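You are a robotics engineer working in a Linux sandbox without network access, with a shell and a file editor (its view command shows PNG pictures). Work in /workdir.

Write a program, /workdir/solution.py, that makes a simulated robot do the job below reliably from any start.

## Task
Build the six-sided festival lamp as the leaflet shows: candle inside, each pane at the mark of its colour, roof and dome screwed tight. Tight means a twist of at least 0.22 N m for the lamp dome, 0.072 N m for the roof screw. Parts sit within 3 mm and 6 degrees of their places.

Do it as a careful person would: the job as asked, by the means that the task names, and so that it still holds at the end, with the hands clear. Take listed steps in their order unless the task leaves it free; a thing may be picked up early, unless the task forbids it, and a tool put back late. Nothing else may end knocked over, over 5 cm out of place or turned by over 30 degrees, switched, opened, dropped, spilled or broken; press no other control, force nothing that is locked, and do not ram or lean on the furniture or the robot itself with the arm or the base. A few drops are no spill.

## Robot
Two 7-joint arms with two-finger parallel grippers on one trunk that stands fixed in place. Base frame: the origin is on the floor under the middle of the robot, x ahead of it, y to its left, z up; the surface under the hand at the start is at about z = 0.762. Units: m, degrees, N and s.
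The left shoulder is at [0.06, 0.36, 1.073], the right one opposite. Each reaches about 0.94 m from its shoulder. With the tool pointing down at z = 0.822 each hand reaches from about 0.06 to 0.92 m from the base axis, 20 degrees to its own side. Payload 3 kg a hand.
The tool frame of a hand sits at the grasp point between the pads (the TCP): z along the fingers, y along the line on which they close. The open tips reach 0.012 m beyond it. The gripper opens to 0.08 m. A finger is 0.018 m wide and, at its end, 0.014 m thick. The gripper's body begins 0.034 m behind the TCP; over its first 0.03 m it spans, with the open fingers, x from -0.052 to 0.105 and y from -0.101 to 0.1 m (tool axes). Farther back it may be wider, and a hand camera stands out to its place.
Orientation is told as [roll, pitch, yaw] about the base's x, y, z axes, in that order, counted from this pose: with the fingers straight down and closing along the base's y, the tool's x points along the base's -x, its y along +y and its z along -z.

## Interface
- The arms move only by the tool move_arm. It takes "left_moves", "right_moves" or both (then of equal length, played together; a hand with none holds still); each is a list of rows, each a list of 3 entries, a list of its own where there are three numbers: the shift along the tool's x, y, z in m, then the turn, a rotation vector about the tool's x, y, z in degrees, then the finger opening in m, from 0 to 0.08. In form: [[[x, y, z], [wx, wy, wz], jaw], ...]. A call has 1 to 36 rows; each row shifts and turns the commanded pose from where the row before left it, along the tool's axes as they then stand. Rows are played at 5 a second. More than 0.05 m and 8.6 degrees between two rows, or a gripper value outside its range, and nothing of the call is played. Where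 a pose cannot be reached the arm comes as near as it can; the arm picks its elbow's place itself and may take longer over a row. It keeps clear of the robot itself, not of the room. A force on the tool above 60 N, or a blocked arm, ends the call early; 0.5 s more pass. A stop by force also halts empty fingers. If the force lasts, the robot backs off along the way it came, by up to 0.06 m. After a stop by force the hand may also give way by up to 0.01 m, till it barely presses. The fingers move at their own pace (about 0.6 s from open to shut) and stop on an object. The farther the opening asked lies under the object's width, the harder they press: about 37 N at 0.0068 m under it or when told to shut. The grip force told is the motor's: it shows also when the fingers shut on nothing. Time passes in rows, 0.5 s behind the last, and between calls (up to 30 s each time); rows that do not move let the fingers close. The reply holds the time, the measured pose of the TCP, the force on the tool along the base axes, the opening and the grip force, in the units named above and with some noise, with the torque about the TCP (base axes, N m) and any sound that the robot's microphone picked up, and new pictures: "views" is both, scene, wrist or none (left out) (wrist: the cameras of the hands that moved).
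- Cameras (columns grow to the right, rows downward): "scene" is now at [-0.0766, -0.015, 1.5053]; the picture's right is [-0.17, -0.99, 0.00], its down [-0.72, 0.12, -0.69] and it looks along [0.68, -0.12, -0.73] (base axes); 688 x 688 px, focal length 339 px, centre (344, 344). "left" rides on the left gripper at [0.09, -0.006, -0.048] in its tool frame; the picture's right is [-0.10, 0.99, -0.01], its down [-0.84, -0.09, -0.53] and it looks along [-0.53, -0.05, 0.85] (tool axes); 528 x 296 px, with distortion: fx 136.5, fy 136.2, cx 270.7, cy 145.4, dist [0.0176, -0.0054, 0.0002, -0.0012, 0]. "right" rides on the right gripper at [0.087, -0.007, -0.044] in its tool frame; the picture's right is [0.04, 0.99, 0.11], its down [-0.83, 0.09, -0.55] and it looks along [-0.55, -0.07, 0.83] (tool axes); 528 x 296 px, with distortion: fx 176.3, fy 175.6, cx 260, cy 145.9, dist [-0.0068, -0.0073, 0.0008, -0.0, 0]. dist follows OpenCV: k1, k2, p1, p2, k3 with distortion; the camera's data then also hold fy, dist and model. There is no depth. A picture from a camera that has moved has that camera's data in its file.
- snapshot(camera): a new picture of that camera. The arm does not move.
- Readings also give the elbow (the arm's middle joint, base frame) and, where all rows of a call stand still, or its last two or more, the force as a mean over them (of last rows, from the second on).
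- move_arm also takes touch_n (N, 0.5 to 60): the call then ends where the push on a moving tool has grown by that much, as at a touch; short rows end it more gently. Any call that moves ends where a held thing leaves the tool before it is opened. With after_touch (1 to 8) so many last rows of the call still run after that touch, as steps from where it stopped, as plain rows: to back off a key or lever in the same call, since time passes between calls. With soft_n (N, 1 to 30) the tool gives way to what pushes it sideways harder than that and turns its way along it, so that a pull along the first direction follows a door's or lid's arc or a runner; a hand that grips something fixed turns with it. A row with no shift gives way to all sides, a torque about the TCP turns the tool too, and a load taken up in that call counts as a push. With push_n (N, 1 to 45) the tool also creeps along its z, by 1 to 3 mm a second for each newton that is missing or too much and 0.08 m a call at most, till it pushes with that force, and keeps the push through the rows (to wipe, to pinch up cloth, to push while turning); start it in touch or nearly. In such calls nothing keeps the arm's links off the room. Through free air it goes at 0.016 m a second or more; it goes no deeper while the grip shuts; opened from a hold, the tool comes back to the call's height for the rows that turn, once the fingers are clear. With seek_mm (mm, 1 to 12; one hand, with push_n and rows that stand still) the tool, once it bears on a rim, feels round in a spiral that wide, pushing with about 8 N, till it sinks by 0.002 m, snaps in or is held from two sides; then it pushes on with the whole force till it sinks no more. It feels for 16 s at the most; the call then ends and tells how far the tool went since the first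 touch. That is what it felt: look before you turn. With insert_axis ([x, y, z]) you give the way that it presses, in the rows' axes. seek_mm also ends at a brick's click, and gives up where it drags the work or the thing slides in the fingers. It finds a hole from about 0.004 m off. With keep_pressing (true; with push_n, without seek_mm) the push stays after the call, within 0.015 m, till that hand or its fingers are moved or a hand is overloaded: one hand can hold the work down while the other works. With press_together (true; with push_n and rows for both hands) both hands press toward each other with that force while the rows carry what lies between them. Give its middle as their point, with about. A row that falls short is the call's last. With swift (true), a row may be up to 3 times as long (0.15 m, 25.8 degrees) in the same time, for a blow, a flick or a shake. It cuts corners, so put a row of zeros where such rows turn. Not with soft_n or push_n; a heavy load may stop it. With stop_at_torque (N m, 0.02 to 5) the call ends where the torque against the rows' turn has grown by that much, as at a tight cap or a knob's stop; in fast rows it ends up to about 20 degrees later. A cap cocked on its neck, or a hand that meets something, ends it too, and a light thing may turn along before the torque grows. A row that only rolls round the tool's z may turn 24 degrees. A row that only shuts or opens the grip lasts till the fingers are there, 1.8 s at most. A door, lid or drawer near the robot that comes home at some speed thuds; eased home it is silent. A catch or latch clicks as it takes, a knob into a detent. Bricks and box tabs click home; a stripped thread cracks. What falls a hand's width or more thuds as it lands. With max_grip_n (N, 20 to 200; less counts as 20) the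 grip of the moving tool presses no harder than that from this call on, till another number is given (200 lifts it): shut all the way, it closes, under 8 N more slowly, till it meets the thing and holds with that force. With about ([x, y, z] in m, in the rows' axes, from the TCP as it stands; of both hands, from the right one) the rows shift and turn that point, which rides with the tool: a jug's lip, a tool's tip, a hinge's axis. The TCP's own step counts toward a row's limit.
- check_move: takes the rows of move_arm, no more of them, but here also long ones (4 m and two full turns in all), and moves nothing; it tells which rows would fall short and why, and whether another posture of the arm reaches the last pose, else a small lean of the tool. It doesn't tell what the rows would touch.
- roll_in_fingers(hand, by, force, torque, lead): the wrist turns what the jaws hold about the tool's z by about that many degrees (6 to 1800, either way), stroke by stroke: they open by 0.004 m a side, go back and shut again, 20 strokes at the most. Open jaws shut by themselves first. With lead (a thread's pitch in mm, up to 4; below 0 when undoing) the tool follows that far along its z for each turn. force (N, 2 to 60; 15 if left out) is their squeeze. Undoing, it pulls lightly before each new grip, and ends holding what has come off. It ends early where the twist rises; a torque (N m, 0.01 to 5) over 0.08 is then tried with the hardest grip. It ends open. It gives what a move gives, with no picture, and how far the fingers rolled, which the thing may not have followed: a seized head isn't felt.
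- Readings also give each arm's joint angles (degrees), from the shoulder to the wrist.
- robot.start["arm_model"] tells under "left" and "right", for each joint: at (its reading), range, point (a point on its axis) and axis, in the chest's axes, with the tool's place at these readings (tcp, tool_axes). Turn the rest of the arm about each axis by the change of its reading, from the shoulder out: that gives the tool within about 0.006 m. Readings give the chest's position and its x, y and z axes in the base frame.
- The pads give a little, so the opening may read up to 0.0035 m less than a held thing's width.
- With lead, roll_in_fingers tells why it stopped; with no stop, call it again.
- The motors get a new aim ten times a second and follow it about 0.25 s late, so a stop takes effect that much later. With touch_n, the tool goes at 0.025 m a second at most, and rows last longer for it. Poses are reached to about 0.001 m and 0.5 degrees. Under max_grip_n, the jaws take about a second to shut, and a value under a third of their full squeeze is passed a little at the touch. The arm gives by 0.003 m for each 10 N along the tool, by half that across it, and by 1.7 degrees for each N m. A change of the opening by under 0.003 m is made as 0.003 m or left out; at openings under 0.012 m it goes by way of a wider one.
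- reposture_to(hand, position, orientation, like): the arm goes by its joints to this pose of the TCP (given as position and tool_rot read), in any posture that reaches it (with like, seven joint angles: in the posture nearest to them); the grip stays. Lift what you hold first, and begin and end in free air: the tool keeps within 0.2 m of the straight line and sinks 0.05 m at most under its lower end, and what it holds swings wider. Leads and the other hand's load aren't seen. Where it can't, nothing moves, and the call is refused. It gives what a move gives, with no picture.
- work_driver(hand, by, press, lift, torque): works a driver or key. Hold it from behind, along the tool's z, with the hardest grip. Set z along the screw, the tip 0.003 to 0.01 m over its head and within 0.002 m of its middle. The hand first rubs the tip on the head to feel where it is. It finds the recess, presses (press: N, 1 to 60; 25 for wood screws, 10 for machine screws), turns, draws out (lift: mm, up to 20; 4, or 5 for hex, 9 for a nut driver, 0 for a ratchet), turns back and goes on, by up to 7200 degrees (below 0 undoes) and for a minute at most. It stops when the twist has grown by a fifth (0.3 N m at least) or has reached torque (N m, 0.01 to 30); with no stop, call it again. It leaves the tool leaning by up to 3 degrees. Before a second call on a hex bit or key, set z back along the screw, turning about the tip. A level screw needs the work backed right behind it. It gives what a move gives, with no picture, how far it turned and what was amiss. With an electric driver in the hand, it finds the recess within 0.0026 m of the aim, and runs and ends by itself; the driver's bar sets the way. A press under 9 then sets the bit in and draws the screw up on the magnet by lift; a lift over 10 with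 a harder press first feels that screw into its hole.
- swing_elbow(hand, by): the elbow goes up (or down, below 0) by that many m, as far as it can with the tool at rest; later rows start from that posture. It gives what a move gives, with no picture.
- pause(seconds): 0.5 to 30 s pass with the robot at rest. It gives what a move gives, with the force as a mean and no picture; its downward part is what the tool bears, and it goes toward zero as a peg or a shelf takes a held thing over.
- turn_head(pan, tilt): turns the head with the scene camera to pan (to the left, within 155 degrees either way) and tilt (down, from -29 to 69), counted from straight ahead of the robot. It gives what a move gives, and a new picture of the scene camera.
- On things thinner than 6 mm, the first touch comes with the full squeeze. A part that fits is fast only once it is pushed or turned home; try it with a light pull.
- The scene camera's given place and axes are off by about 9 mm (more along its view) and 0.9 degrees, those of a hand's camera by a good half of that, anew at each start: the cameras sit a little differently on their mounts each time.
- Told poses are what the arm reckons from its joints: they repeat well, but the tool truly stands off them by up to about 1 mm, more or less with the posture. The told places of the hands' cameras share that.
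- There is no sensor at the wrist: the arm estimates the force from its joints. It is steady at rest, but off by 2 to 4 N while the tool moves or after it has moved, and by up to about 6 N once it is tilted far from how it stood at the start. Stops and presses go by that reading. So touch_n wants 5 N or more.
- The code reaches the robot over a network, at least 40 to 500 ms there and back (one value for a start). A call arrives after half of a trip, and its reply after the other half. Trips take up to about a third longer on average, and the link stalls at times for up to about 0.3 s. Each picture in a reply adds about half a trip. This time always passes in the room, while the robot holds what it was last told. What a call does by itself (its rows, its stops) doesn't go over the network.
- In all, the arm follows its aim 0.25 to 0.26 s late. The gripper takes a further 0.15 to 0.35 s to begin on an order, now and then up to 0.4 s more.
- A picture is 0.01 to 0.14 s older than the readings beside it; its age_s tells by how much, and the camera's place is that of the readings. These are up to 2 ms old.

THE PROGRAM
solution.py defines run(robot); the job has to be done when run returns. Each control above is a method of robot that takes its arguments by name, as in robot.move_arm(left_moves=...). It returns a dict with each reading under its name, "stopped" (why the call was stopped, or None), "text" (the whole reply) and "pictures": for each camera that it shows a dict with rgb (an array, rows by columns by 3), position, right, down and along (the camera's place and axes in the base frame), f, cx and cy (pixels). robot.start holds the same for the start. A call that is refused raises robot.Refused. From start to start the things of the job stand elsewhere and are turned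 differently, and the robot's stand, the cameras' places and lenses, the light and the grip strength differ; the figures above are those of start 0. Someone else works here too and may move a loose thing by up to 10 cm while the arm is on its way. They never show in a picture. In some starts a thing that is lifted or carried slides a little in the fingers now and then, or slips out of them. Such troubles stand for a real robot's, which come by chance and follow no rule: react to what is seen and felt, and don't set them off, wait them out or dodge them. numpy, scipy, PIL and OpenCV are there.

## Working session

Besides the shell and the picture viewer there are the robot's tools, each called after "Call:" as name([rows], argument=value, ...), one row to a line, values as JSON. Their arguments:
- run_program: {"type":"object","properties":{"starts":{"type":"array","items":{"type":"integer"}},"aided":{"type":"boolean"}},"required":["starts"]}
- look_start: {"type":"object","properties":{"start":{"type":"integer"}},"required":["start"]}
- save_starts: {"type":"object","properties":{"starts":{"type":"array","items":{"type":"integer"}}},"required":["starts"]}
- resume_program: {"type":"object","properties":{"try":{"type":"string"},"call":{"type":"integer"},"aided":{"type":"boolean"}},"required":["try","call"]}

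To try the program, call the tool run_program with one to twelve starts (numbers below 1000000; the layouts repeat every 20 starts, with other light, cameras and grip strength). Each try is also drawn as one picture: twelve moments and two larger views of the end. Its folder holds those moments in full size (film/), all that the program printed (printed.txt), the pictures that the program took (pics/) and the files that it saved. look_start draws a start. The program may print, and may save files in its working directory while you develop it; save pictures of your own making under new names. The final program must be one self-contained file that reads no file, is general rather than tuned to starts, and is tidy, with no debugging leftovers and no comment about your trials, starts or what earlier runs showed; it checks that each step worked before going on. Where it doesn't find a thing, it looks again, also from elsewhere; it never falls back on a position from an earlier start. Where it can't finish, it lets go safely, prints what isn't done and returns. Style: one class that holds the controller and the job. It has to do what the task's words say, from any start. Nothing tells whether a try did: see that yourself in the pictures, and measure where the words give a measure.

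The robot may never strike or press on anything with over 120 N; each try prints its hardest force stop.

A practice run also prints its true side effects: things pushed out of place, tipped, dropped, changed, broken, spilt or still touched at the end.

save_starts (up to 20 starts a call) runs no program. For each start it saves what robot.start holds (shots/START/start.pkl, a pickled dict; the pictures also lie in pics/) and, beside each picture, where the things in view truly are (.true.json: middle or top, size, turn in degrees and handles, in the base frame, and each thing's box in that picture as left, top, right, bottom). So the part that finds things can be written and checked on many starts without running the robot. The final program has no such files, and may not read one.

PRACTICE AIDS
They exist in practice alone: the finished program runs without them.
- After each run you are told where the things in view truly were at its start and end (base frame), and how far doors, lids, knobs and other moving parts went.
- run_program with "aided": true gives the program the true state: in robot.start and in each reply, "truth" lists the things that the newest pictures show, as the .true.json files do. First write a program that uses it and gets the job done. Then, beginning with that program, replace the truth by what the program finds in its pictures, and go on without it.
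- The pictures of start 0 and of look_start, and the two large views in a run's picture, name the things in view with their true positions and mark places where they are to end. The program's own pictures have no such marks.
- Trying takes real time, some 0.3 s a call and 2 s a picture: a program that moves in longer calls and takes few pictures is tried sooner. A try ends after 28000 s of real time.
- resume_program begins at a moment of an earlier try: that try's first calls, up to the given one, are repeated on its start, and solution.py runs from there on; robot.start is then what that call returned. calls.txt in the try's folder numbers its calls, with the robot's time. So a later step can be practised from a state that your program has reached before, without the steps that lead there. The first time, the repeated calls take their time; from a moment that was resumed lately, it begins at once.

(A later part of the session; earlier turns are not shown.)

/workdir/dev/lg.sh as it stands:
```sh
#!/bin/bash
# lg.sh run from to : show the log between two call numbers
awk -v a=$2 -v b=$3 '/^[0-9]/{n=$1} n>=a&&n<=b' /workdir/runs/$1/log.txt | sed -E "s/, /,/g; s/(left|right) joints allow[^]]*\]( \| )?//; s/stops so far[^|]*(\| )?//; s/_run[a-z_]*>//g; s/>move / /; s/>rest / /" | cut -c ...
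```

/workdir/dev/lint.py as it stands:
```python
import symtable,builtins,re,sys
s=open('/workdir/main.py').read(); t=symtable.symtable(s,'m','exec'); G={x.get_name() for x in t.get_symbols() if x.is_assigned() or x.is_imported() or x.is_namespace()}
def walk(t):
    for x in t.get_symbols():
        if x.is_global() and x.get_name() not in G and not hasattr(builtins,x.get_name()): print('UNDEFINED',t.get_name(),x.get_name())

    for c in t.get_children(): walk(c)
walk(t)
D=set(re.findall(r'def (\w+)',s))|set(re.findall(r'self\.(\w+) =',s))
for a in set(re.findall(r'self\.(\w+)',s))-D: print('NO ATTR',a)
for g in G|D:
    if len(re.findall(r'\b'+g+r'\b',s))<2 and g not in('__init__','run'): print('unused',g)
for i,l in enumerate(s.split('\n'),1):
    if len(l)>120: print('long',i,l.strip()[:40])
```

View /workdir/runs/052_start85/film.png

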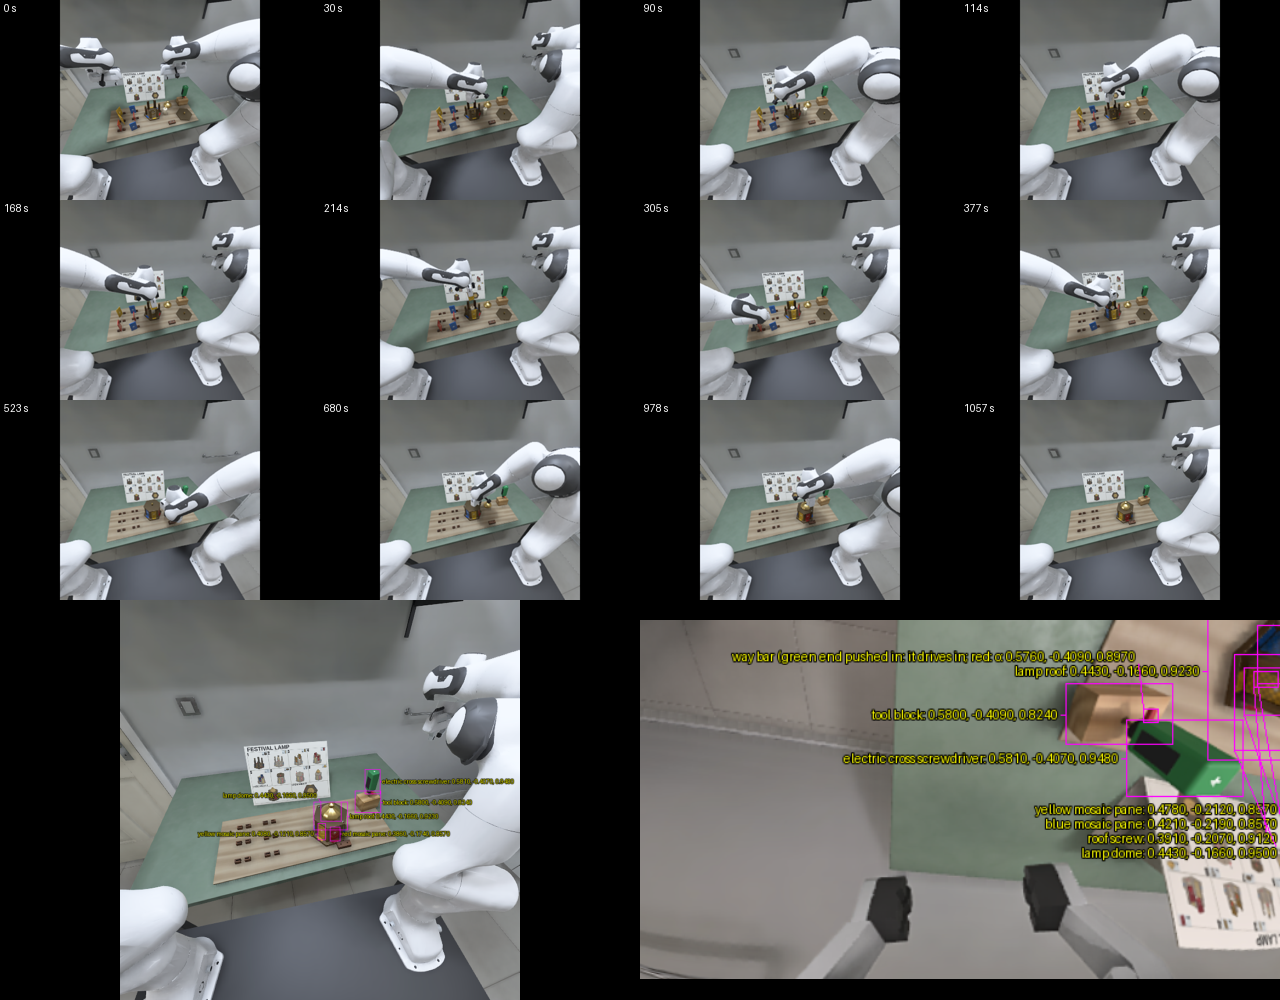

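```bash
cd /workdir && dev/lg.sh 052_start85 339 410 210 | cut -c1-200 | sed -E 's/[a-z_]*>([a-z_]*>[a-z_]*>[a-z_]*) /\1 /' | head -90; sed -n 1,200p dev/lab.py | head -80
```

```text
339 t686 r let_go>lift>lift [492.4,-124.4,954.0] [0.2,0.6,44.3] F [1.4,0.4,0.4] Mz 0.23 w14.8  
=== 12 tightening screw 1 (call 339)
341 t689 r picture_beside>picture_from>travel [556.7,-391.5,1053.7] [-0.3,-0.4,53.8] F [0.8,-0.5,-0.1] Mz 0.26 w69.8  
342 t690 r picture_beside>picture_from>picture [556.8,-391.6,1053.7] [-0.3,-0.4,53.8] F [0.3,-0.7,-0.1] Mz 0.25 w69.8 PIC 
343 t692 r take>approach>travel [575.7,-390.4,1038.8] [-0.2,-0.3,94.0] F [0.7,0.1,0.0] Mz 0.31 w69.8  
344 t693 r take>approach>picture [575.6,-390.5,1038.8] [-0.2,-0.3,93.9] F [0.8,0.0,-0.1] Mz 0.29 w69.8 PIC 
    search screwdriver  True [1.0,0.87] [577.9,-389.1,795.0,0.5,-0.6,3.3] 
345 t695 r take_by_top>take>settle [575.4,-391.5,1031.9] [-0.2,-0.3,93.4] F [1.2,-0.1,0.2] Mz 0.28 w69.8  
346 t698 r pick>take_by_top>take [575.7,-391.3,993.3] [-0.8,-0.7,93.4] F [0.8,0.6,0.5] Mz 0.34 w69.8  
347 t700 r take_by_top>take>grip [575.7,-391.3,993.3] [-0.8,-0.7,93.5] F [0.8,0.6,0.6] Mz 0.35 w42.0  
348 t702 r pick>lift>lift [575.3,-391.7,1067.5] [-0.8,-0.7,93.4] F [1.5,1.1,-1.4] Mz 0.15 w42.0  
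350 t706 r picture_beside>picture_from>travel [495.1,-8.2,1152.5] [0.0,0.1,73.5] F [0.6,0.7,-1.2] Mz 0.24 w42.0  
351 t706 r picture_beside>picture_from>picture [495.3,-8.5,1152.6] [0.0,0.1,73.5] F [0.7,0.1,-1.1] Mz 0.25 w42.0 PIC 
352 t709 r aim>approach>travel [484.0,7.4,1137.1] [-0.1,0.0,33.4] F [1.0,1.6,-1.6] Mz 0.25 w42.0  
353 t710 r aim>approach>picture [484.2,7.3,1137.2] [-0.1,0.0,33.5] F [1.1,1.7,-1.8] Mz 0.28 w42.0 PIC 
    search screwdriver HELD True [0.72,0.72] [0.4,-0.1,197.8,179.7,0.0,-89.9] 
    search roof  True [0.8,0.7] [488.3,-60.0,904.8,0.1,0.1,-176.9] 
354 t712 r drive_screw>bring>settle [484.2,5.9,1124.9] [-0.1,-0.6,33.0] F [0.7,1.5,-2.8] Mz 0.09 w42.0  
355 t712 r drive_screw>bring>settle [483.0,6.2,1125.6] [-0.1,-0.6,33.0] F [0.7,1.7,-2.1] Mz 0.12 w42.0  
356 t713 r drive_screw>bring>settle [483.0,5.1,1126.3] [-0.1,-0.6,33.0] F [1.7,1.3,-1.9] Mz 0.1 w42.0  
357 t734 r drive_screw [482.2,5.6,1114.1] [-0.6,-1.1,34.1] F [1.5,0.3,-3.3] Mz 0.34 w41.8  heard: click | turned: 0.0 | stopped: the twist has grown
358 t736 r drive_screw>lift>lift [482.3,5.7,1140.3] [-0.6,-1.1,33.9] F [-0.6,0.0,-2.8] Mz 0.07 w42.0  
=== 13 tightening screw 2 (call 358)
360 t739 r picture_beside>picture_from>travel [471.1,-126.4,1151.3] [-0.2,-0.1,53.3] F [1.5,0.5,-2.2] Mz 0.1 w42.0  
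361 t740 r picture_beside>picture_from>picture [471.0,-126.2,1151.7] [-0.2,-0.2,53.2] F [1.3,0.6,-1.8] Mz 0.1 w42.0 PIC 
362 t742 r aim>approach>travel [492.8,-126.8,1136.7] [0.1,-0.4,93.2] F [1.1,0.8,-1.4] Mz 0.2 w42.0  
363 t743 r aim>approach>picture [492.5,-127.2,1136.7] [0.1,-0.4,93.1] F [0.9,0.7,-1.9] Mz 0.18 w42.0 PIC 
    search screwdriver HELD True [0.86,0.86] [0.2,0.3,197.4,179.9,-0.1,-89.9] 
    search roof  True [0.66,0.59] [488.4,-60.7,905.1,0.1,0.1,-176.9] 
364 t744 r drive_screw>bring>settle [493.0,-126.0,1125.2] [0.2,0.1,93.6] F [0.5,0.4,-1.1] Mz 0.34 w42.0  
365 t769 r drive_screw [491.8,-125.7,1114.0] [-0.4,-0.4,94.9] F [1.4,0.8,-2.4] Mz 0.15 w41.8  heard: click | turned: 0.0 | stopped: the twist has grown
366 t771 r drive_screw>lift>lift [491.5,-125.5,1140.0] [-0.5,-0.4,94.7] F [0.6,-0.2,-2.9] Mz 0.14 w42.0  
=== 14 putting the screwdriver back (call 366)
368 t774 r picture_beside>picture_from>travel [558.5,-392.3,1089.0] [0.0,0.0,53.8] F [-0.2,1.3,-1.3] Mz 0.1 w42.0  
369 t774 r picture_beside>picture_from>picture [558.7,-391.3,1088.3] [0.1,0.0,53.8] F [-0.7,1.8,-1.2] Mz 0.17 w42.0 PIC 
370 t777 r aim>approach>travel [577.1,-389.5,1073.6] [-0.2,0.0,92.8] F [1.8,0.4,-1.3] Mz 0.36 w42.0  
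371 t778 r aim>approach>picture [576.7,-389.8,1073.5] [-0.1,0.0,93.3] F [1.3,0.4,-2.0] Mz 0.28 w42.0 PIC 
    search screwdriver HELD True [0.82,0.82] [0.2,-0.1,197.6,179.9,0.0,-89.9] 
    search tool block  True [0.43,0.7] [578.9,-408.3,789.6,0.0,0.0,13.0] 
373 t781 r picture_beside>picture_from>travel [558.2,-412.7,1088.3] [-0.2,-0.3,62.9] F [1.8,1.0,-2.3] Mz 0.04 w42.0  
374 t782 r picture_beside>picture_from>picture [558.5,-412.8,1087.5] [-0.2,-0.3,63.0] F [2.1,1.2,-1.6] Mz 0.05 w42.0 PIC 
375 t784 r aim>approach>travel [579.2,-409.5,1073.6] [-0.1,-0.3,102.2] F [0.7,0.8,-1.2] Mz 0.2 w42.0  
376 t785 r aim>approach>picture [579.3,-409.5,1072.9] [-0.1,-0.3,102.7] F [-0.4,0.2,-2.5] Mz 0.16 w42.0 PIC 
    search screwdriver HELD True [0.83,0.83] [-0.0,-0.2,197.6,180.0,0.1,-89.8] 
    search tool block  True [0.86,0.75] [578.9,-408.4,789.7,0.0,0.0,12.9] 
377 t787 r lower>bring>settle [578.5,-408.1,1063.4] [0.2,0.2,102.7] F [2.3,1.7,-0.9] Mz 0.23 w42.0  
378 t787 r lower>bring>settle [579.9,-407.2,1063.0] [0.2,0.1,102.7] F [1.2,1.4,-1.0] Mz 0.19 w42.0  
379 t788 r lower>bring>settle [578.6,-408.2,1063.5] [0.1,0.1,102.7] F [2.1,0.8,-2.3] Mz 0.21 w42.0  
380 t792 r lower>lift>lift [579.2,-407.7,1046.2] [0.1,-0.1,102.7] F [1.6,1.0,-1.8] Mz 0.36 w42.0  stopped in row 15 (right hand): TOUCH
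381 t792 r lower>lift>lift [579.1,-408.1,1049.1] [0.0,-0.2,102.7] F [0.5,1.7,-1.8] Mz 0.13 w42.0  
382 t793 r lower>bring>settle [580.5,-408.9,1049.2] [0.4,-0.5,102.7] F [0.1,3.1,0.0] Mz 0.12 w41.8  
383 t794 r lower>bring>settle [582.4,-409.6,1048.9] [0.3,-0.1,102.6] F [1.2,2.7,-0.7] Mz 0.06 w42.0  
384 t795 r lower>bring>settle [582.3,-409.4,1049.0] [0.2,0.0,102.7] F [1.0,2.0,-1.0] Mz 0.11 w42.0  
385 t796 r lower>bring>settle [581.5,-408.3,1048.1] [0.2,0.3,102.7] F [1.1,0.3,-1.5] Mz 0.14 w42.0  
386 t804 r lower>lift>lift [581.2,-407.9,994.5] [0.3,0.3,102.7] F [0.5,-0.1,-1.7] Mz 0.29 w42.0  
387 t805 r lower>lift>lift [581.3,-407.9,993.1] [0.3,0.3,102.7] F [0.7,0.2,0.5] Mz 0.26 w42.0  stopped in row 4 (right hand): TOUCH
388 t806 r return_driver>let_go>grip [581.3,-407.8,993.1] [0.3,0.3,102.7] F [1.0,0.4,0.5] Mz 0.26 w70.0  
389 t808 r let_go>lift>lift [580.8,-408.8,1044.2] [0.3,0.3,102.7] F [1.9,-0.1,0.8] Mz 0.19 w70.0  
=== 15 the dome (call 389)
391 t811 r picture_beside>picture_from>travel [578.6,-245.2,1009.9] [0.0,-0.2,67.1] F [0.3,-0.4,0.7] Mz 0.21 w45.0  
392 t812 r picture_beside>picture_from>picture [578.6,-245.6,1009.6] [0.0,-0.2,67.2] F [0.2,-0.5,-0.1] Mz 0.18 w45.0 PIC 
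393 t814 r take>approach>travel [569.6,-228.4,1009.4] [-0.1,-0.3,26.5] F [0.7,0.0,-1.2] Mz 0.17 w45.0  
394 t821 r take>approach>travel [569.5,-228.7,885.0] [0.2,0.2,26.7] F [1.8,0.8,1.0] Mz 0.34 w45.0  
395 t822 r take>approach>picture [569.5,-228.8,885.0] [0.2,0.2,26.7] F [1.9,0.7,0.9] Mz 0.35 w45.0 PIC 
    search dome  True [0.07,0.47] [530.4,-319.5,790.1,0.0,0.0,27.8] 
397 t828 r picture_beside>picture_from>travel [544.9,-305.8,899.7] [0.0,-0.1,-86.7] F [0.4,0.4,0.0] Mz 0.25 w45.0  
398 t829 r picture_beside>picture_from>picture [544.8,-305.7,899.6] [0.0,-0.1,-86.7] F [0.9,0.4,0.0] Mz 0.24 w45.0 PIC 
399 t833 r take>approach>travel [530.3,-319.9,885.1] [-0.1,-0.3,-47.4] F [1.2,-0.1,0.8] Mz 0.16 w45.0  
400 t834 r take>approach>picture [530.4,-320.0,884.9] [-0.1,-0.3,-47.4] F [1.6,0.0,0.0] Mz 0.16 w45.0 PIC 
    search dome  True [0.82,0.68] [530.8,-319.6,790.0,0.0,0.0,29.9] 
401 t836 r take_by_top>take>settle [531.1,-319.5,879.1] [0.1,0.4,-45.1] F [1.6,0.9,-0.3] Mz 0.16 w45.0  
402 t839 r pick>take_by_top>take [531.8,-320.2,849.7] [0.0,0.4,-45.1] F [3.5,-1.3,0.3] Mz -0.06 w45.0  stopped in row 12 (right hand): TOUCH
403 t840 r take>lift>lift [531.9,-320.2,850.1] [0.0,0.3,-45.1] F [3.8,-2.1,-0.9] Mz 0.03 w45.0  
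404 t841 r take_by_top>take>grip [531.4,-319.8,850.7] [0.0,0.4,-45.0] F [1.5,-1.9,2.6] Mz 0.22 w25.4  
405 t843 r pick>lift>lift [530.4,-319.1,924.7] [-0.2,-0.4,-45.0] F [1.5,-0.3,-1.4] Mz -0.05 w25.4  
407 t848 r picture_beside>picture_from>travel [505.5,-33.8,1032.9] [0.2,0.0,88.0] F [-0.5,0.8,-0.8] Mz 0.19 w25.2  
408 t849 r picture_beside>picture_from>picture [505.6,-34.0,1033.0] [0.2,0.0,87.9] F [-0.6,0.7,-0.8] Mz 0.19 w25.2 PIC 
409 t851 r aim>approach>travel [488.2,-60.3,1017.6] [-0.1,0.0,48.3] F [0.7,1.0,0.4] Mz 0.15 w25.2  
410 t852 r aim>approach>picture [488.2,-60.3,1017.2] [-0.1,0.0,48.4] F [0.7,0.9,0.3] Mz 0.17 w25.2 PIC 
    search dome HELD True [0.59,0.6] [0.6,-0.3,63.4,179.6,-0.1,108.2] 
    search roof  False [0.15,0.17] [488.4,-60.7,905.1,0.1,0.1,-176.9] 
!!! Trouble with the dome: the roof isn't where it was seen
import sys,glob,pickle,time,numpy as np,cv2
from types import SimpleNamespace as NS
np.set_printoptions(precision=2,suppress=True,linewidth=220)
open('/workdir/main.py','w').write(''.join(open(f).read() for f in sorted(glob.glob('/workdir/src/*.py'))))
sys.path.insert(0,'/workdir'); import main as M
from main import *
def old(run):
    "load an old-style shots.pkl -> builder, views (with .tag,.truth)"
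    S=pickle.load(open(f'/workdir/runs/{run}/shots.pkl','rb'))
    b=LampBuilder.__new__(LampBuilder); b.cameras={}; b.parts=[]; V=[]
    for s in S:
        c=s['cam']; b.reply={}
        if c!='scene': b.reply={c+'_position':s['P'],c+'_tool_rot':Rotation.from_matrix(s['R']@np.diag([-1,1,-1])).as_euler('xyz',degrees=True),c+'_grip_width':s['jaw']}
        v=b.view(c,s); v.tag=s['tag']; v.truth=s['truth']; v.rgb=s['rgb']; V.append(v)
    return b,V
def things(V):
    T={}
    for v in V:
        for t in v.truth or []:
            if not any(u['name']==t['name'] and norm(np.subtract(u['centre'],t['centre']))<.006 for u in T.values()): T[len(T)]=t
    return list(T.values())
def tpose(t,dyaw=0): return pose(t['centre'][0]*1000,t['centre'][1]*1000,t['foot_top_z'][0]*1000,t['yaw']+dyaw)
def part(shape,p,hand=None,**k): return NS(shape=shape,pose=p,hand=hand,**k)
def six(T): return np.r_[T[:3,3],Rotation.from_matrix(T[:3,:3]).as_euler('xyz',degrees=True)]
def draw(b,v,parts,sc=3,box=None,gamma=.75,pad=12):
    L=[]
    for p in parts:
        X,T=b.outline(v,p)
        if len(X): L.append(b.match(v,X,T,1.5)[:3])
    if box is None:
        U=np.vstack([l[0] for l in L]) if L else np.array([[0,0],[100,100]]); box=np.r_[np.maximum(U.min(0)-pad,0),U.max(0)+pad].astype(int)
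    im=v.rgb[box[1]:box[3],box[0]:box[2]]
    if sc>30: sc=sc/max(im.shape[:2])
    im=cv2.resize((255*(im/255)**gamma).astype(np.uint8),None,fx=sc,fy=sc,interpolation=cv2.INTER_CUBIC)
    for u,n,o in L:
        for q,e in zip(u,o): cv2.circle(im,tuple((((q-box[:2]+.5)*sc-.5)*16).astype(int).tolist()),20,(0,255,0) if abs(e)<.9 else (255,0,255),-1,cv2.LINE_AA,4)
    return im
def sheet(ims,cols,out='/workdir/tmp/m.png'):
    h=max(i.shape[0] for i in ims); w=max(i.shape[1] for i in ims); R=-(-len(ims)//cols); W=np.zeros((R*h,cols*w,3),np.uint8)
    for k,i in enumerate(ims): W[k//cols*h:k//cols*h+i.shape[0],k%cols*w:k%cols*w+i.shape[1]]=i
    cv2.imwrite(out,W[...,::-1])
def geofit(make,g,sets,slack,cam=None,rounds=(3,2,1.5,1.5),prior=3):
    "sets: (builder, part, views). fits dict g of shape parameters"
    names=list(g); g0=np.array([g[n] for n in names],float); x=g0.copy()
    for reach in rounds:
        S=make(**dict(zip(names,x))); D=[]
        key=lambda s:np.c_[s.points,abs(s.tangents)]
        for j in range(len(x)):
            S2=make(**dict(zip(names,x+1e-3*(np.arange(len(x))==j)))); d=(S2.points[cKDTree(key(S2)).query(key(S))[1]]-S.points); d-=S.tangents*(d*S.tangents).sum(1)[:,None]; d/=1e-3; d[norm(d,axis=1)>5]=0; D.append(d)
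        D=np.array(D); tree=cKDTree(S.points); H=np.eye(len(x))/prior**2; r=-(x-g0)/prior**2; sc=[]
        for b,p,W in sets:
            p.shape=S; c=W[0].camera if cam else None
            sc.append(b.fit(p,W,slack,reach=reach,camera=c)); A=[];O=[];Wt=[]
            for v in W:
                X,_=b.outline(v,p)
                if not len(X): continue
                T=b.seen_at(p,v); i=tree.query(carry(inv(T),X))[1]; a,o,w=b.equations(v,p,p.pose[:3,3],reach)
                A.append(np.c_[a,np.einsum('pnk,nk->np',D[:,i],a[:,:3]@p.pose[:3,:3])]); O.append(o); Wt.append(w)
            A,O,Wt=map(np.concatenate,(A,O,Wt)); t=4*Wt*(O<100)/(1+(2*O/reach)**2)**1.5
            N=A.T*t@A; y=A.T*t@O; N[:12,:12]+=np.diag(np.r_[slack,M.CAMERA_SLACK if cam else np.full(6,1e-6)]**-2.)
            K=N[12:,:12]@inv(N[:12,:12]); H+=N[12:,12:]-K@N[:12,12:]; r+=y[12:]-K@y[:12]
        x=x+1.3*np.linalg.solve(H,r)
    print({n:round(float(v),2) for n,v in zip(names,x)},'score',np.round(sc,2)); return dict(zip(names,x))
def cal_old(run,k=None):
    cal=pickle.load(open('/workdir/tmp/cal.pkl','rb')); k=int(run.split('start')[1]); b,V=old(run)
    for h in SIDE:
        if h in b.cameras:
            c=b.cameras[h]; e=c.error=cal[k,h][1]; c.mount=pose(*e[:3])@turn(e[3:],c.told[:3,3])@c.told
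    return b,V,cal[k,'right'][2]
def load(run,k):
    "builder with the state before step k; b.at(n) gives the view of call n (and takes its readings)"
    d=f'/workdir/runs/{run}/'; R=pickle.load(open(d+'rec.pkl','rb')); S=pickle.load(open(d+f'state{k}.pkl','rb'))
    files={c:iter(sorted(glob.glob(d+f'pics/*_{c}.png'))) for c in('left','right','scene')}
    for _,_,r in R:
        for c,p in (r['pictures'].items() if r else ()): p['file']=next(files[c],None)
    def full(r): return {**r,'pictures':{c:{**p,'rgb':cv2.imread(p['file'])[...,::-1]} for c,p in r['pictures'].items()}}
    b=LampBuilder(NS(start=full(R[0][2])))
    for p,q in zip(b.parts,S.pop('_parts')): p.__dict__.update(q)
    b.__dict__.update(S); b.R=R
    def at(n):
```

```bash
cd /workdir/dev && cat t31.py; python t31.py 052_start85 344 361 363 369 371 374 392 2>&1 | tail -3; tail -c 2500 ../runs/052_start85/calls.txt | head -5; sed -n 363,372p ../runs/052_start85/calls.txt | cut -c1-250
```

```text
from lab import *
run=sys.argv[1]; S=steps(run); off=min(S.values()); b=load(run,min(S))
sheet([b.at(int(n)-off).rgb for n in sys.argv[2:]],2)
5 s move_arm
362 741.8 s move_arm
363 742.6 s move_arm
364 744.4 s move_arm
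365 768.6 s work_driver
363 742.6 s move_arm
364 744.4 s move_arm
365 768.6 s work_driver
366 770.6 s move_arm
367 770.8 s check_move
368 773.7 s move_arm
369 774.5 s move_arm
370 776.8 s move_arm
371 777.6 s move_arm
372 778.9 s check_move
```

View /workdir/tmp/m.png

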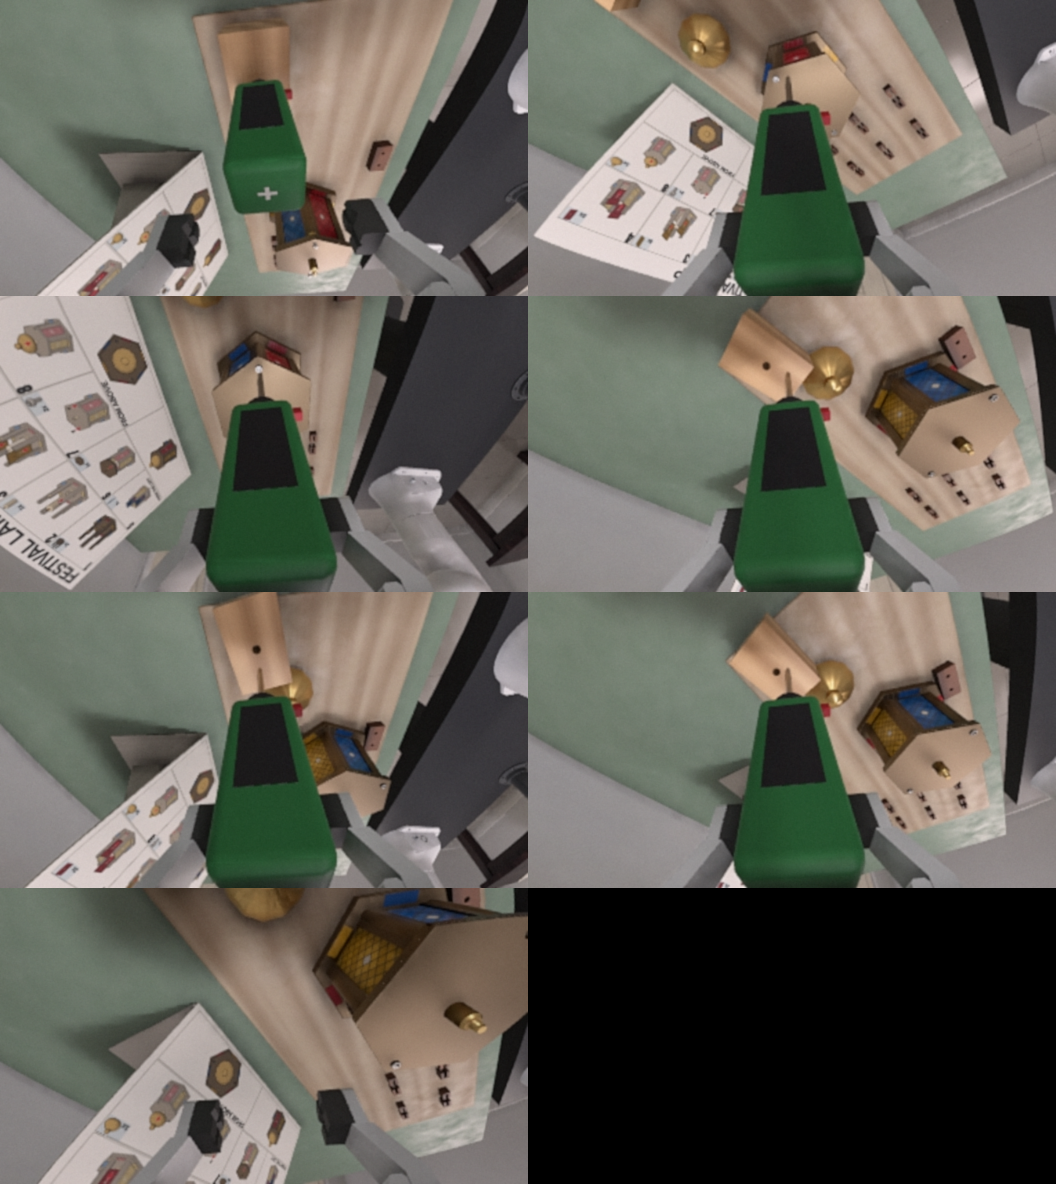

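```bash
cd /workdir; dev/lg.sh 052_start85 446 468 210 | cut -c1-190 | sed -E 's/[a-z_]*>([a-z_]*>[a-z_]*>[a-z_]*) /\1 /' | head -30; cat mk.sh; cat dev/hook.py
```

```text
446 t912 r lower>lift>lift [442.1,-167.6,985.0] [0.2,0.6,0.9] F [1.8,-0.5,-2.8] Mz 0.13 w24.4  stopped in row 4 (right hand): TOUCH
=== 16 tightening the dome (call 446)
447 t978 r tighten_dome><genexpr> [442.1,-168.0,981.6] [-0.1,0.6,-79.2] F [1.6,0.3,-0.4] Mz 0.19 w38.4  fingers rolled: 980.0 | strokes: 6
448 t1002 r tighten_dome><genexpr> [441.9,-167.2,981.2] [0.0,-0.5,72.2] F [1.3,1.4,-1.1] Mz 0.13 w38.2  fingers rolled: 87.0 | strokes: 3 | stopped: the twist at the wrist rose to the torque
449 t1004 r tighten_dome><genexpr>>twist_dome [441.9,-167.2,981.2] [0.0,-0.5,72.2] F [1.3,1.4,-1.0] Mz 0.14 w45.2  
450 t1006 r tighten_dome><>twist_dome>grip [441.9,-167.2,981.2] [0.0,-0.5,72.2] F [0.9,1.2,-0.8] Mz 0.14 w24.8  
451 t1008 r tighten_dome><genexpr>>twist_dome [442.2,-167.1,981.1] [0.0,-0.6,72.2] F [-5.9,-3.4,24.2] Mz 0.16 w24.8  
452 t1010 r tighten_dome><genexpr>>twist_dome [442.3,-167.0,981.1] [0.0,-0.7,71.5] F [-6.8,-4.4,26.5] Mz 0.33 w24.8  
453 t1011 r tighten_dome><genexpr>>twist_dome [442.5,-167.0,980.9] [-0.1,-0.8,70.8] F [-6.6,-3.2,23.6] Mz 0.4 w24.8  
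454 t1013 r tighten_dome><genexpr>>twist_dome [442.5,-166.9,980.9] [-0.1,-0.7,69.6] F [-3.1,-4.6,25.7] Mz 0.42 w24.8  
455 t1015 r tighten_dome><genexpr>>twist_dome [442.6,-166.9,980.9] [-0.1,-0.9,68.9] F [-2.5,-2.8,26.3] Mz 0.31 w24.8  
456 t1017 r tighten_dome><genexpr>>twist_dome [442.6,-166.8,980.9] [-0.1,-0.9,67.6] F [-1.7,-2.4,24.5] Mz 0.35 w24.8  
457 t1019 r tighten_dome><genexpr>>twist_dome [442.7,-166.7,980.9] [-0.1,-0.9,67.0] F [-2.4,-1.9,25.1] Mz 0.36 w24.8  
458 t1020 r tighten_dome><genexpr>>twist_dome [442.8,-166.7,980.9] [-0.1,-0.8,65.8] F [-2.9,-1.8,25.0] Mz 0.36 w24.8  
459 t1022 r tighten_dome><genexpr>>twist_dome [442.9,-166.7,980.9] [-0.1,-0.8,64.7] F [-3.1,-0.2,24.9] Mz 0.42 w24.8  
460 t1024 r tighten_dome><genexpr>>twist_dome [443.0,-166.6,980.9] [-0.1,-0.8,63.6] F [-2.6,-0.3,25.4] Mz 0.38 w24.8  
461 t1026 r tighten_dome><genexpr>>twist_dome [443.0,-166.6,980.9] [-0.1,-0.8,63.0] F [-1.9,-0.5,24.1] Mz 0.39 w24.8  
462 t1028 r tighten_dome><genexpr>>twist_dome [443.2,-166.6,980.9] [-0.1,-0.9,61.8] F [-3.4,0.6,25.1] Mz 0.38 w24.8  
463 t1030 r tighten_dome><genexpr>>twist_dome [443.3,-166.5,980.9] [-0.1,-0.8,60.8] F [-3.7,-0.7,23.9] Mz 0.38 w24.8  
464 t1031 r tighten_dome><genexpr>>twist_dome [443.4,-166.5,980.9] [-0.1,-0.9,59.7] F [-3.3,-0.8,23.9] Mz 0.38 w24.8  
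465 t1033 r tighten_dome><genexpr>>twist_dome [443.5,-166.4,980.9] [-0.1,-0.8,59.6] F [-2.9,-1.6,23.9] Mz 0.63 w24.8  
466 t1035 r tighten_dome><>twist_dome>grip [444.3,-166.6,981.0] [-0.1,-0.8,59.6] F [0.3,1.7,-0.1] Mz 0.13 w44.8  
467 t1036 r tighten_dome>lift>lift [442.4,-166.9,1019.4] [0.4,-0.6,58.3] F [1.3,0.4,-0.3] Mz 0.11 w44.8  
=== 17 checking the dome (call 467)
468 t1039 r look_around>picture_from>travel [402.9,-161.7,1028.7] [-0.2,-0.4,0.1] F [2.2,0.1,-0.6] Mz 0.23 w44.8  
#!/bin/bash
# mk.sh [final] | [resume-state-file|-] [stop-after|None] [drop steps e.g. 2,3,]
cd /workdir; cat src/*.py > main.py
if [ "$1" = final ]; then cp main.py solution.py; else cat main.py dev/hook.py > solution.py
[ -n "$1" ] && [ "$1" != - ] && echo "RESUME = '$1'" >> solution.py
[ -n "$2" ] && echo "STOP_AFTER = $2" >> solution.py; [ -n "$3" ] && echo "DROPS = ($3)" >> solution.py; fi
python dev/lint.py; python -c "import solution" && echo built


# ======== DEV HOOK (not part of the final program)
import pickle as _pk, sys as _sys, time as _time, traceback as _tb
RESUME = None
STOP_AFTER = None
DROPS = ()
def _six(T): return np.r_[T[:3,3],Rotation.from_matrix(T[:3,:3]).as_euler('xyz',degrees=True)].round(1).tolist()
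class _Spy:
    def __init__(s, robot): s.r=robot; s.start=robot.start; s.Refused=robot.Refused; s.n=0; s.log=open('log.txt','w'); s.rec=[]; s.keep('start',{},robot.start); s.truth=robot.start.get('truth')
    def say(s,*a): print(*a,file=s.log,flush=True)
    def keep(s,name,kw,rep):
        r=dict(rep); r['pictures']={c:{k:v for k,v in p.items() if k!='rgb'} for c,p in (rep.get('pictures') or {}).items()}; s.rec.append((name,kw,r))
    def __getattr__(s,name):
        f=getattr(s.r,name)
        def g(**kw):
            s.n+=1; st=[x.name for x in _tb.extract_stack()[:-1] if x.name not in('call','w','run','build','attempt','<module>','<listcomp>','step','_run_code','_run_module_as_main','move','rest')][-4:]
            try: rep=f(**kw)
            except s.Refused as e: s.say(s.n,name,'REFUSED',e); s.rec.append((name,kw,None)); raise
            s.keep(name,kw,rep); s.truth=rep.get('truth') or s.truth
            if name=='check_move':
                if 'short' in rep['text']: s.say(s.n,'check',rep['text'][:150])
                return rep
            h=kw.get('hand') or ('left' if 'left_moves' in kw else 'right')
            x=' | '.join(x for x in rep['text'].split('\n') if not x.startswith(('t:','left_','right_','chest','head','pictures','truth','left joints','right joints','stops so'))).replace("the force on the tool changed by as much as was asked; the commanded pose now lies on the row's line, as far along as the tool got",'TOUCH')
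            s.say(s.n,f"t{rep['t']:.0f}",h[0],'>'.join(st),(np.array(rep[h+'_position'])*1000).round(1).tolist(),rep[h+'_tool_rot'],'F',rep[h+'_contact_force'],'Mz',rep[h+'_ft_torque'][2],f"w{rep[h+'_grip_width']*1000:.1f}",'PIC' if rep.get('pictures') else '',x[:330])
            return rep
        return g
def run(robot):
    spy=_Spy(robot); b=LampBuilder(spy); t0=_time.time(); sc=[]
    def true(p):
        key={'screw':'roof screw','roof':'lamp roof','screwdriver':'electric cross screwdriver'}.get(p.name,p.name.replace(' pane',' mosaic pane'))
        T=[t for t in spy.truth or [] if t['name'].endswith(key) and 'foot_top_z' in t]
        if not T or p.pose is None: return ''
        W=b.where(p); z=p.shape.corners[:,2].max()/2 if p.name!='screwdriver' else 153; c=carry(W,(0,0,z)); t=min(T,key=lambda t:norm(np.array(t['centre'])*1000-c))
        return f"err {(c-np.array(t['centre'])*1000).round(1).tolist()} yaw {(heading(W)-t['yaw']+45)%90-45:.1f} lean {lean(W):.1f}/{t['tilt']}"
    def wrap(name):
        f=getattr(b,name)
        def w(p,*a,**k):
            r=f(p,*a,**k); spy.say('    search',p.name,'HELD' if p.hand else '',r,[round(float(x[0]),2) for x in a],_six(p.pose) if p.pose is not None else None,true(p)); return r
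        setattr(b,name,w)
    wrap('accept')
    steps=b.steps(); att=b.attempt; first=0
    if RESUME:
        S=_pk.load(open(RESUME,'rb')); first=S.pop('_k'); spy.n=S.pop('_n')
        for p,q in zip(b.parts,S.pop('_parts')): p.__dict__.update(q)
        b.__dict__.update(S)
    names=[s[0] for s in steps]; b.steps=lambda: steps[first:STOP_AFTER]
    def attempt(name,*a):
        if name in names:
            k=spy.k=names.index(name); S={x:getattr(b,x) for x in b.__dict__ if x in('cameras','openings','board','marks','empty')}
            _pk.dump({**S,'_k':k,'_n':spy.n,'_parts':[{x:getattr(p,x) for x in('pose','hand','spot','seat','source')} for p in b.parts]},open(f'state{k}.pkl','wb'))
            spy.say(f'=== {k} {name} (call {spy.n})')
        r=att(name,*a)
        for x in('votes','checked'):
            if hasattr(b,x): spy.say('   ',x,np.array(getattr(b,x)).tolist()); delattr(b,x)
        if name==names[0]: spy.say('   ',b.marks,[(h,b.cameras[h].error.round(1).tolist(),b.cameras[h].white.round(2).tolist()) for h in SIDE])
        return r
    b.attempt=attempt; spy.k=first
    lift0=b.lift; dropped=set()
    def lift(h,height,**kw):
        k=spy.k
        if height==75 and k in DROPS and k not in dropped and not b.lies(b.held(h)[0]):
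            dropped.add(k); rng=np.random.default_rng(); p=b.held(h)[0]; lift0(h,30,**kw)
            if p.name=='screw': b.move(h,pose(rng.uniform(8,40),rng.uniform(-20,20),25)@b.tool(h)@pose(yaw=rng.uniform(-30,60))@pose(pitch=rng.choice([-25,25])))
            else: b.move(h,b.tool(h)@pose(0,0,-5,roll=rng.choice([-1,1])*(rng.uniform(1.5,3) if p.name!='candle' else 32)))
            b.openings[h]=p.opening; b.rest(h,2); lift0(h,25,**kw); b.openings[h]=0; b.rest(h,6)
        return lift0(h,height,**kw)
    b.lift=lift
    import builtins
    globals()['print']=lambda *a,**k: builtins.print(*a,**k) if k else (builtins.print(f'[{spy.n}]',*a),spy.say('!!!',*a))
    try: globals()['experiment'](b,spy) if 'experiment' in globals() else b.build()
    except Exception: print(_tb.format_exc()[-900:])
    finally:
        _pk.dump(spy.rec,open('rec.pkl','wb')); print(f"sim {b.reply['t']:.0f}s real {_time.time()-t0:.0f}s")
```

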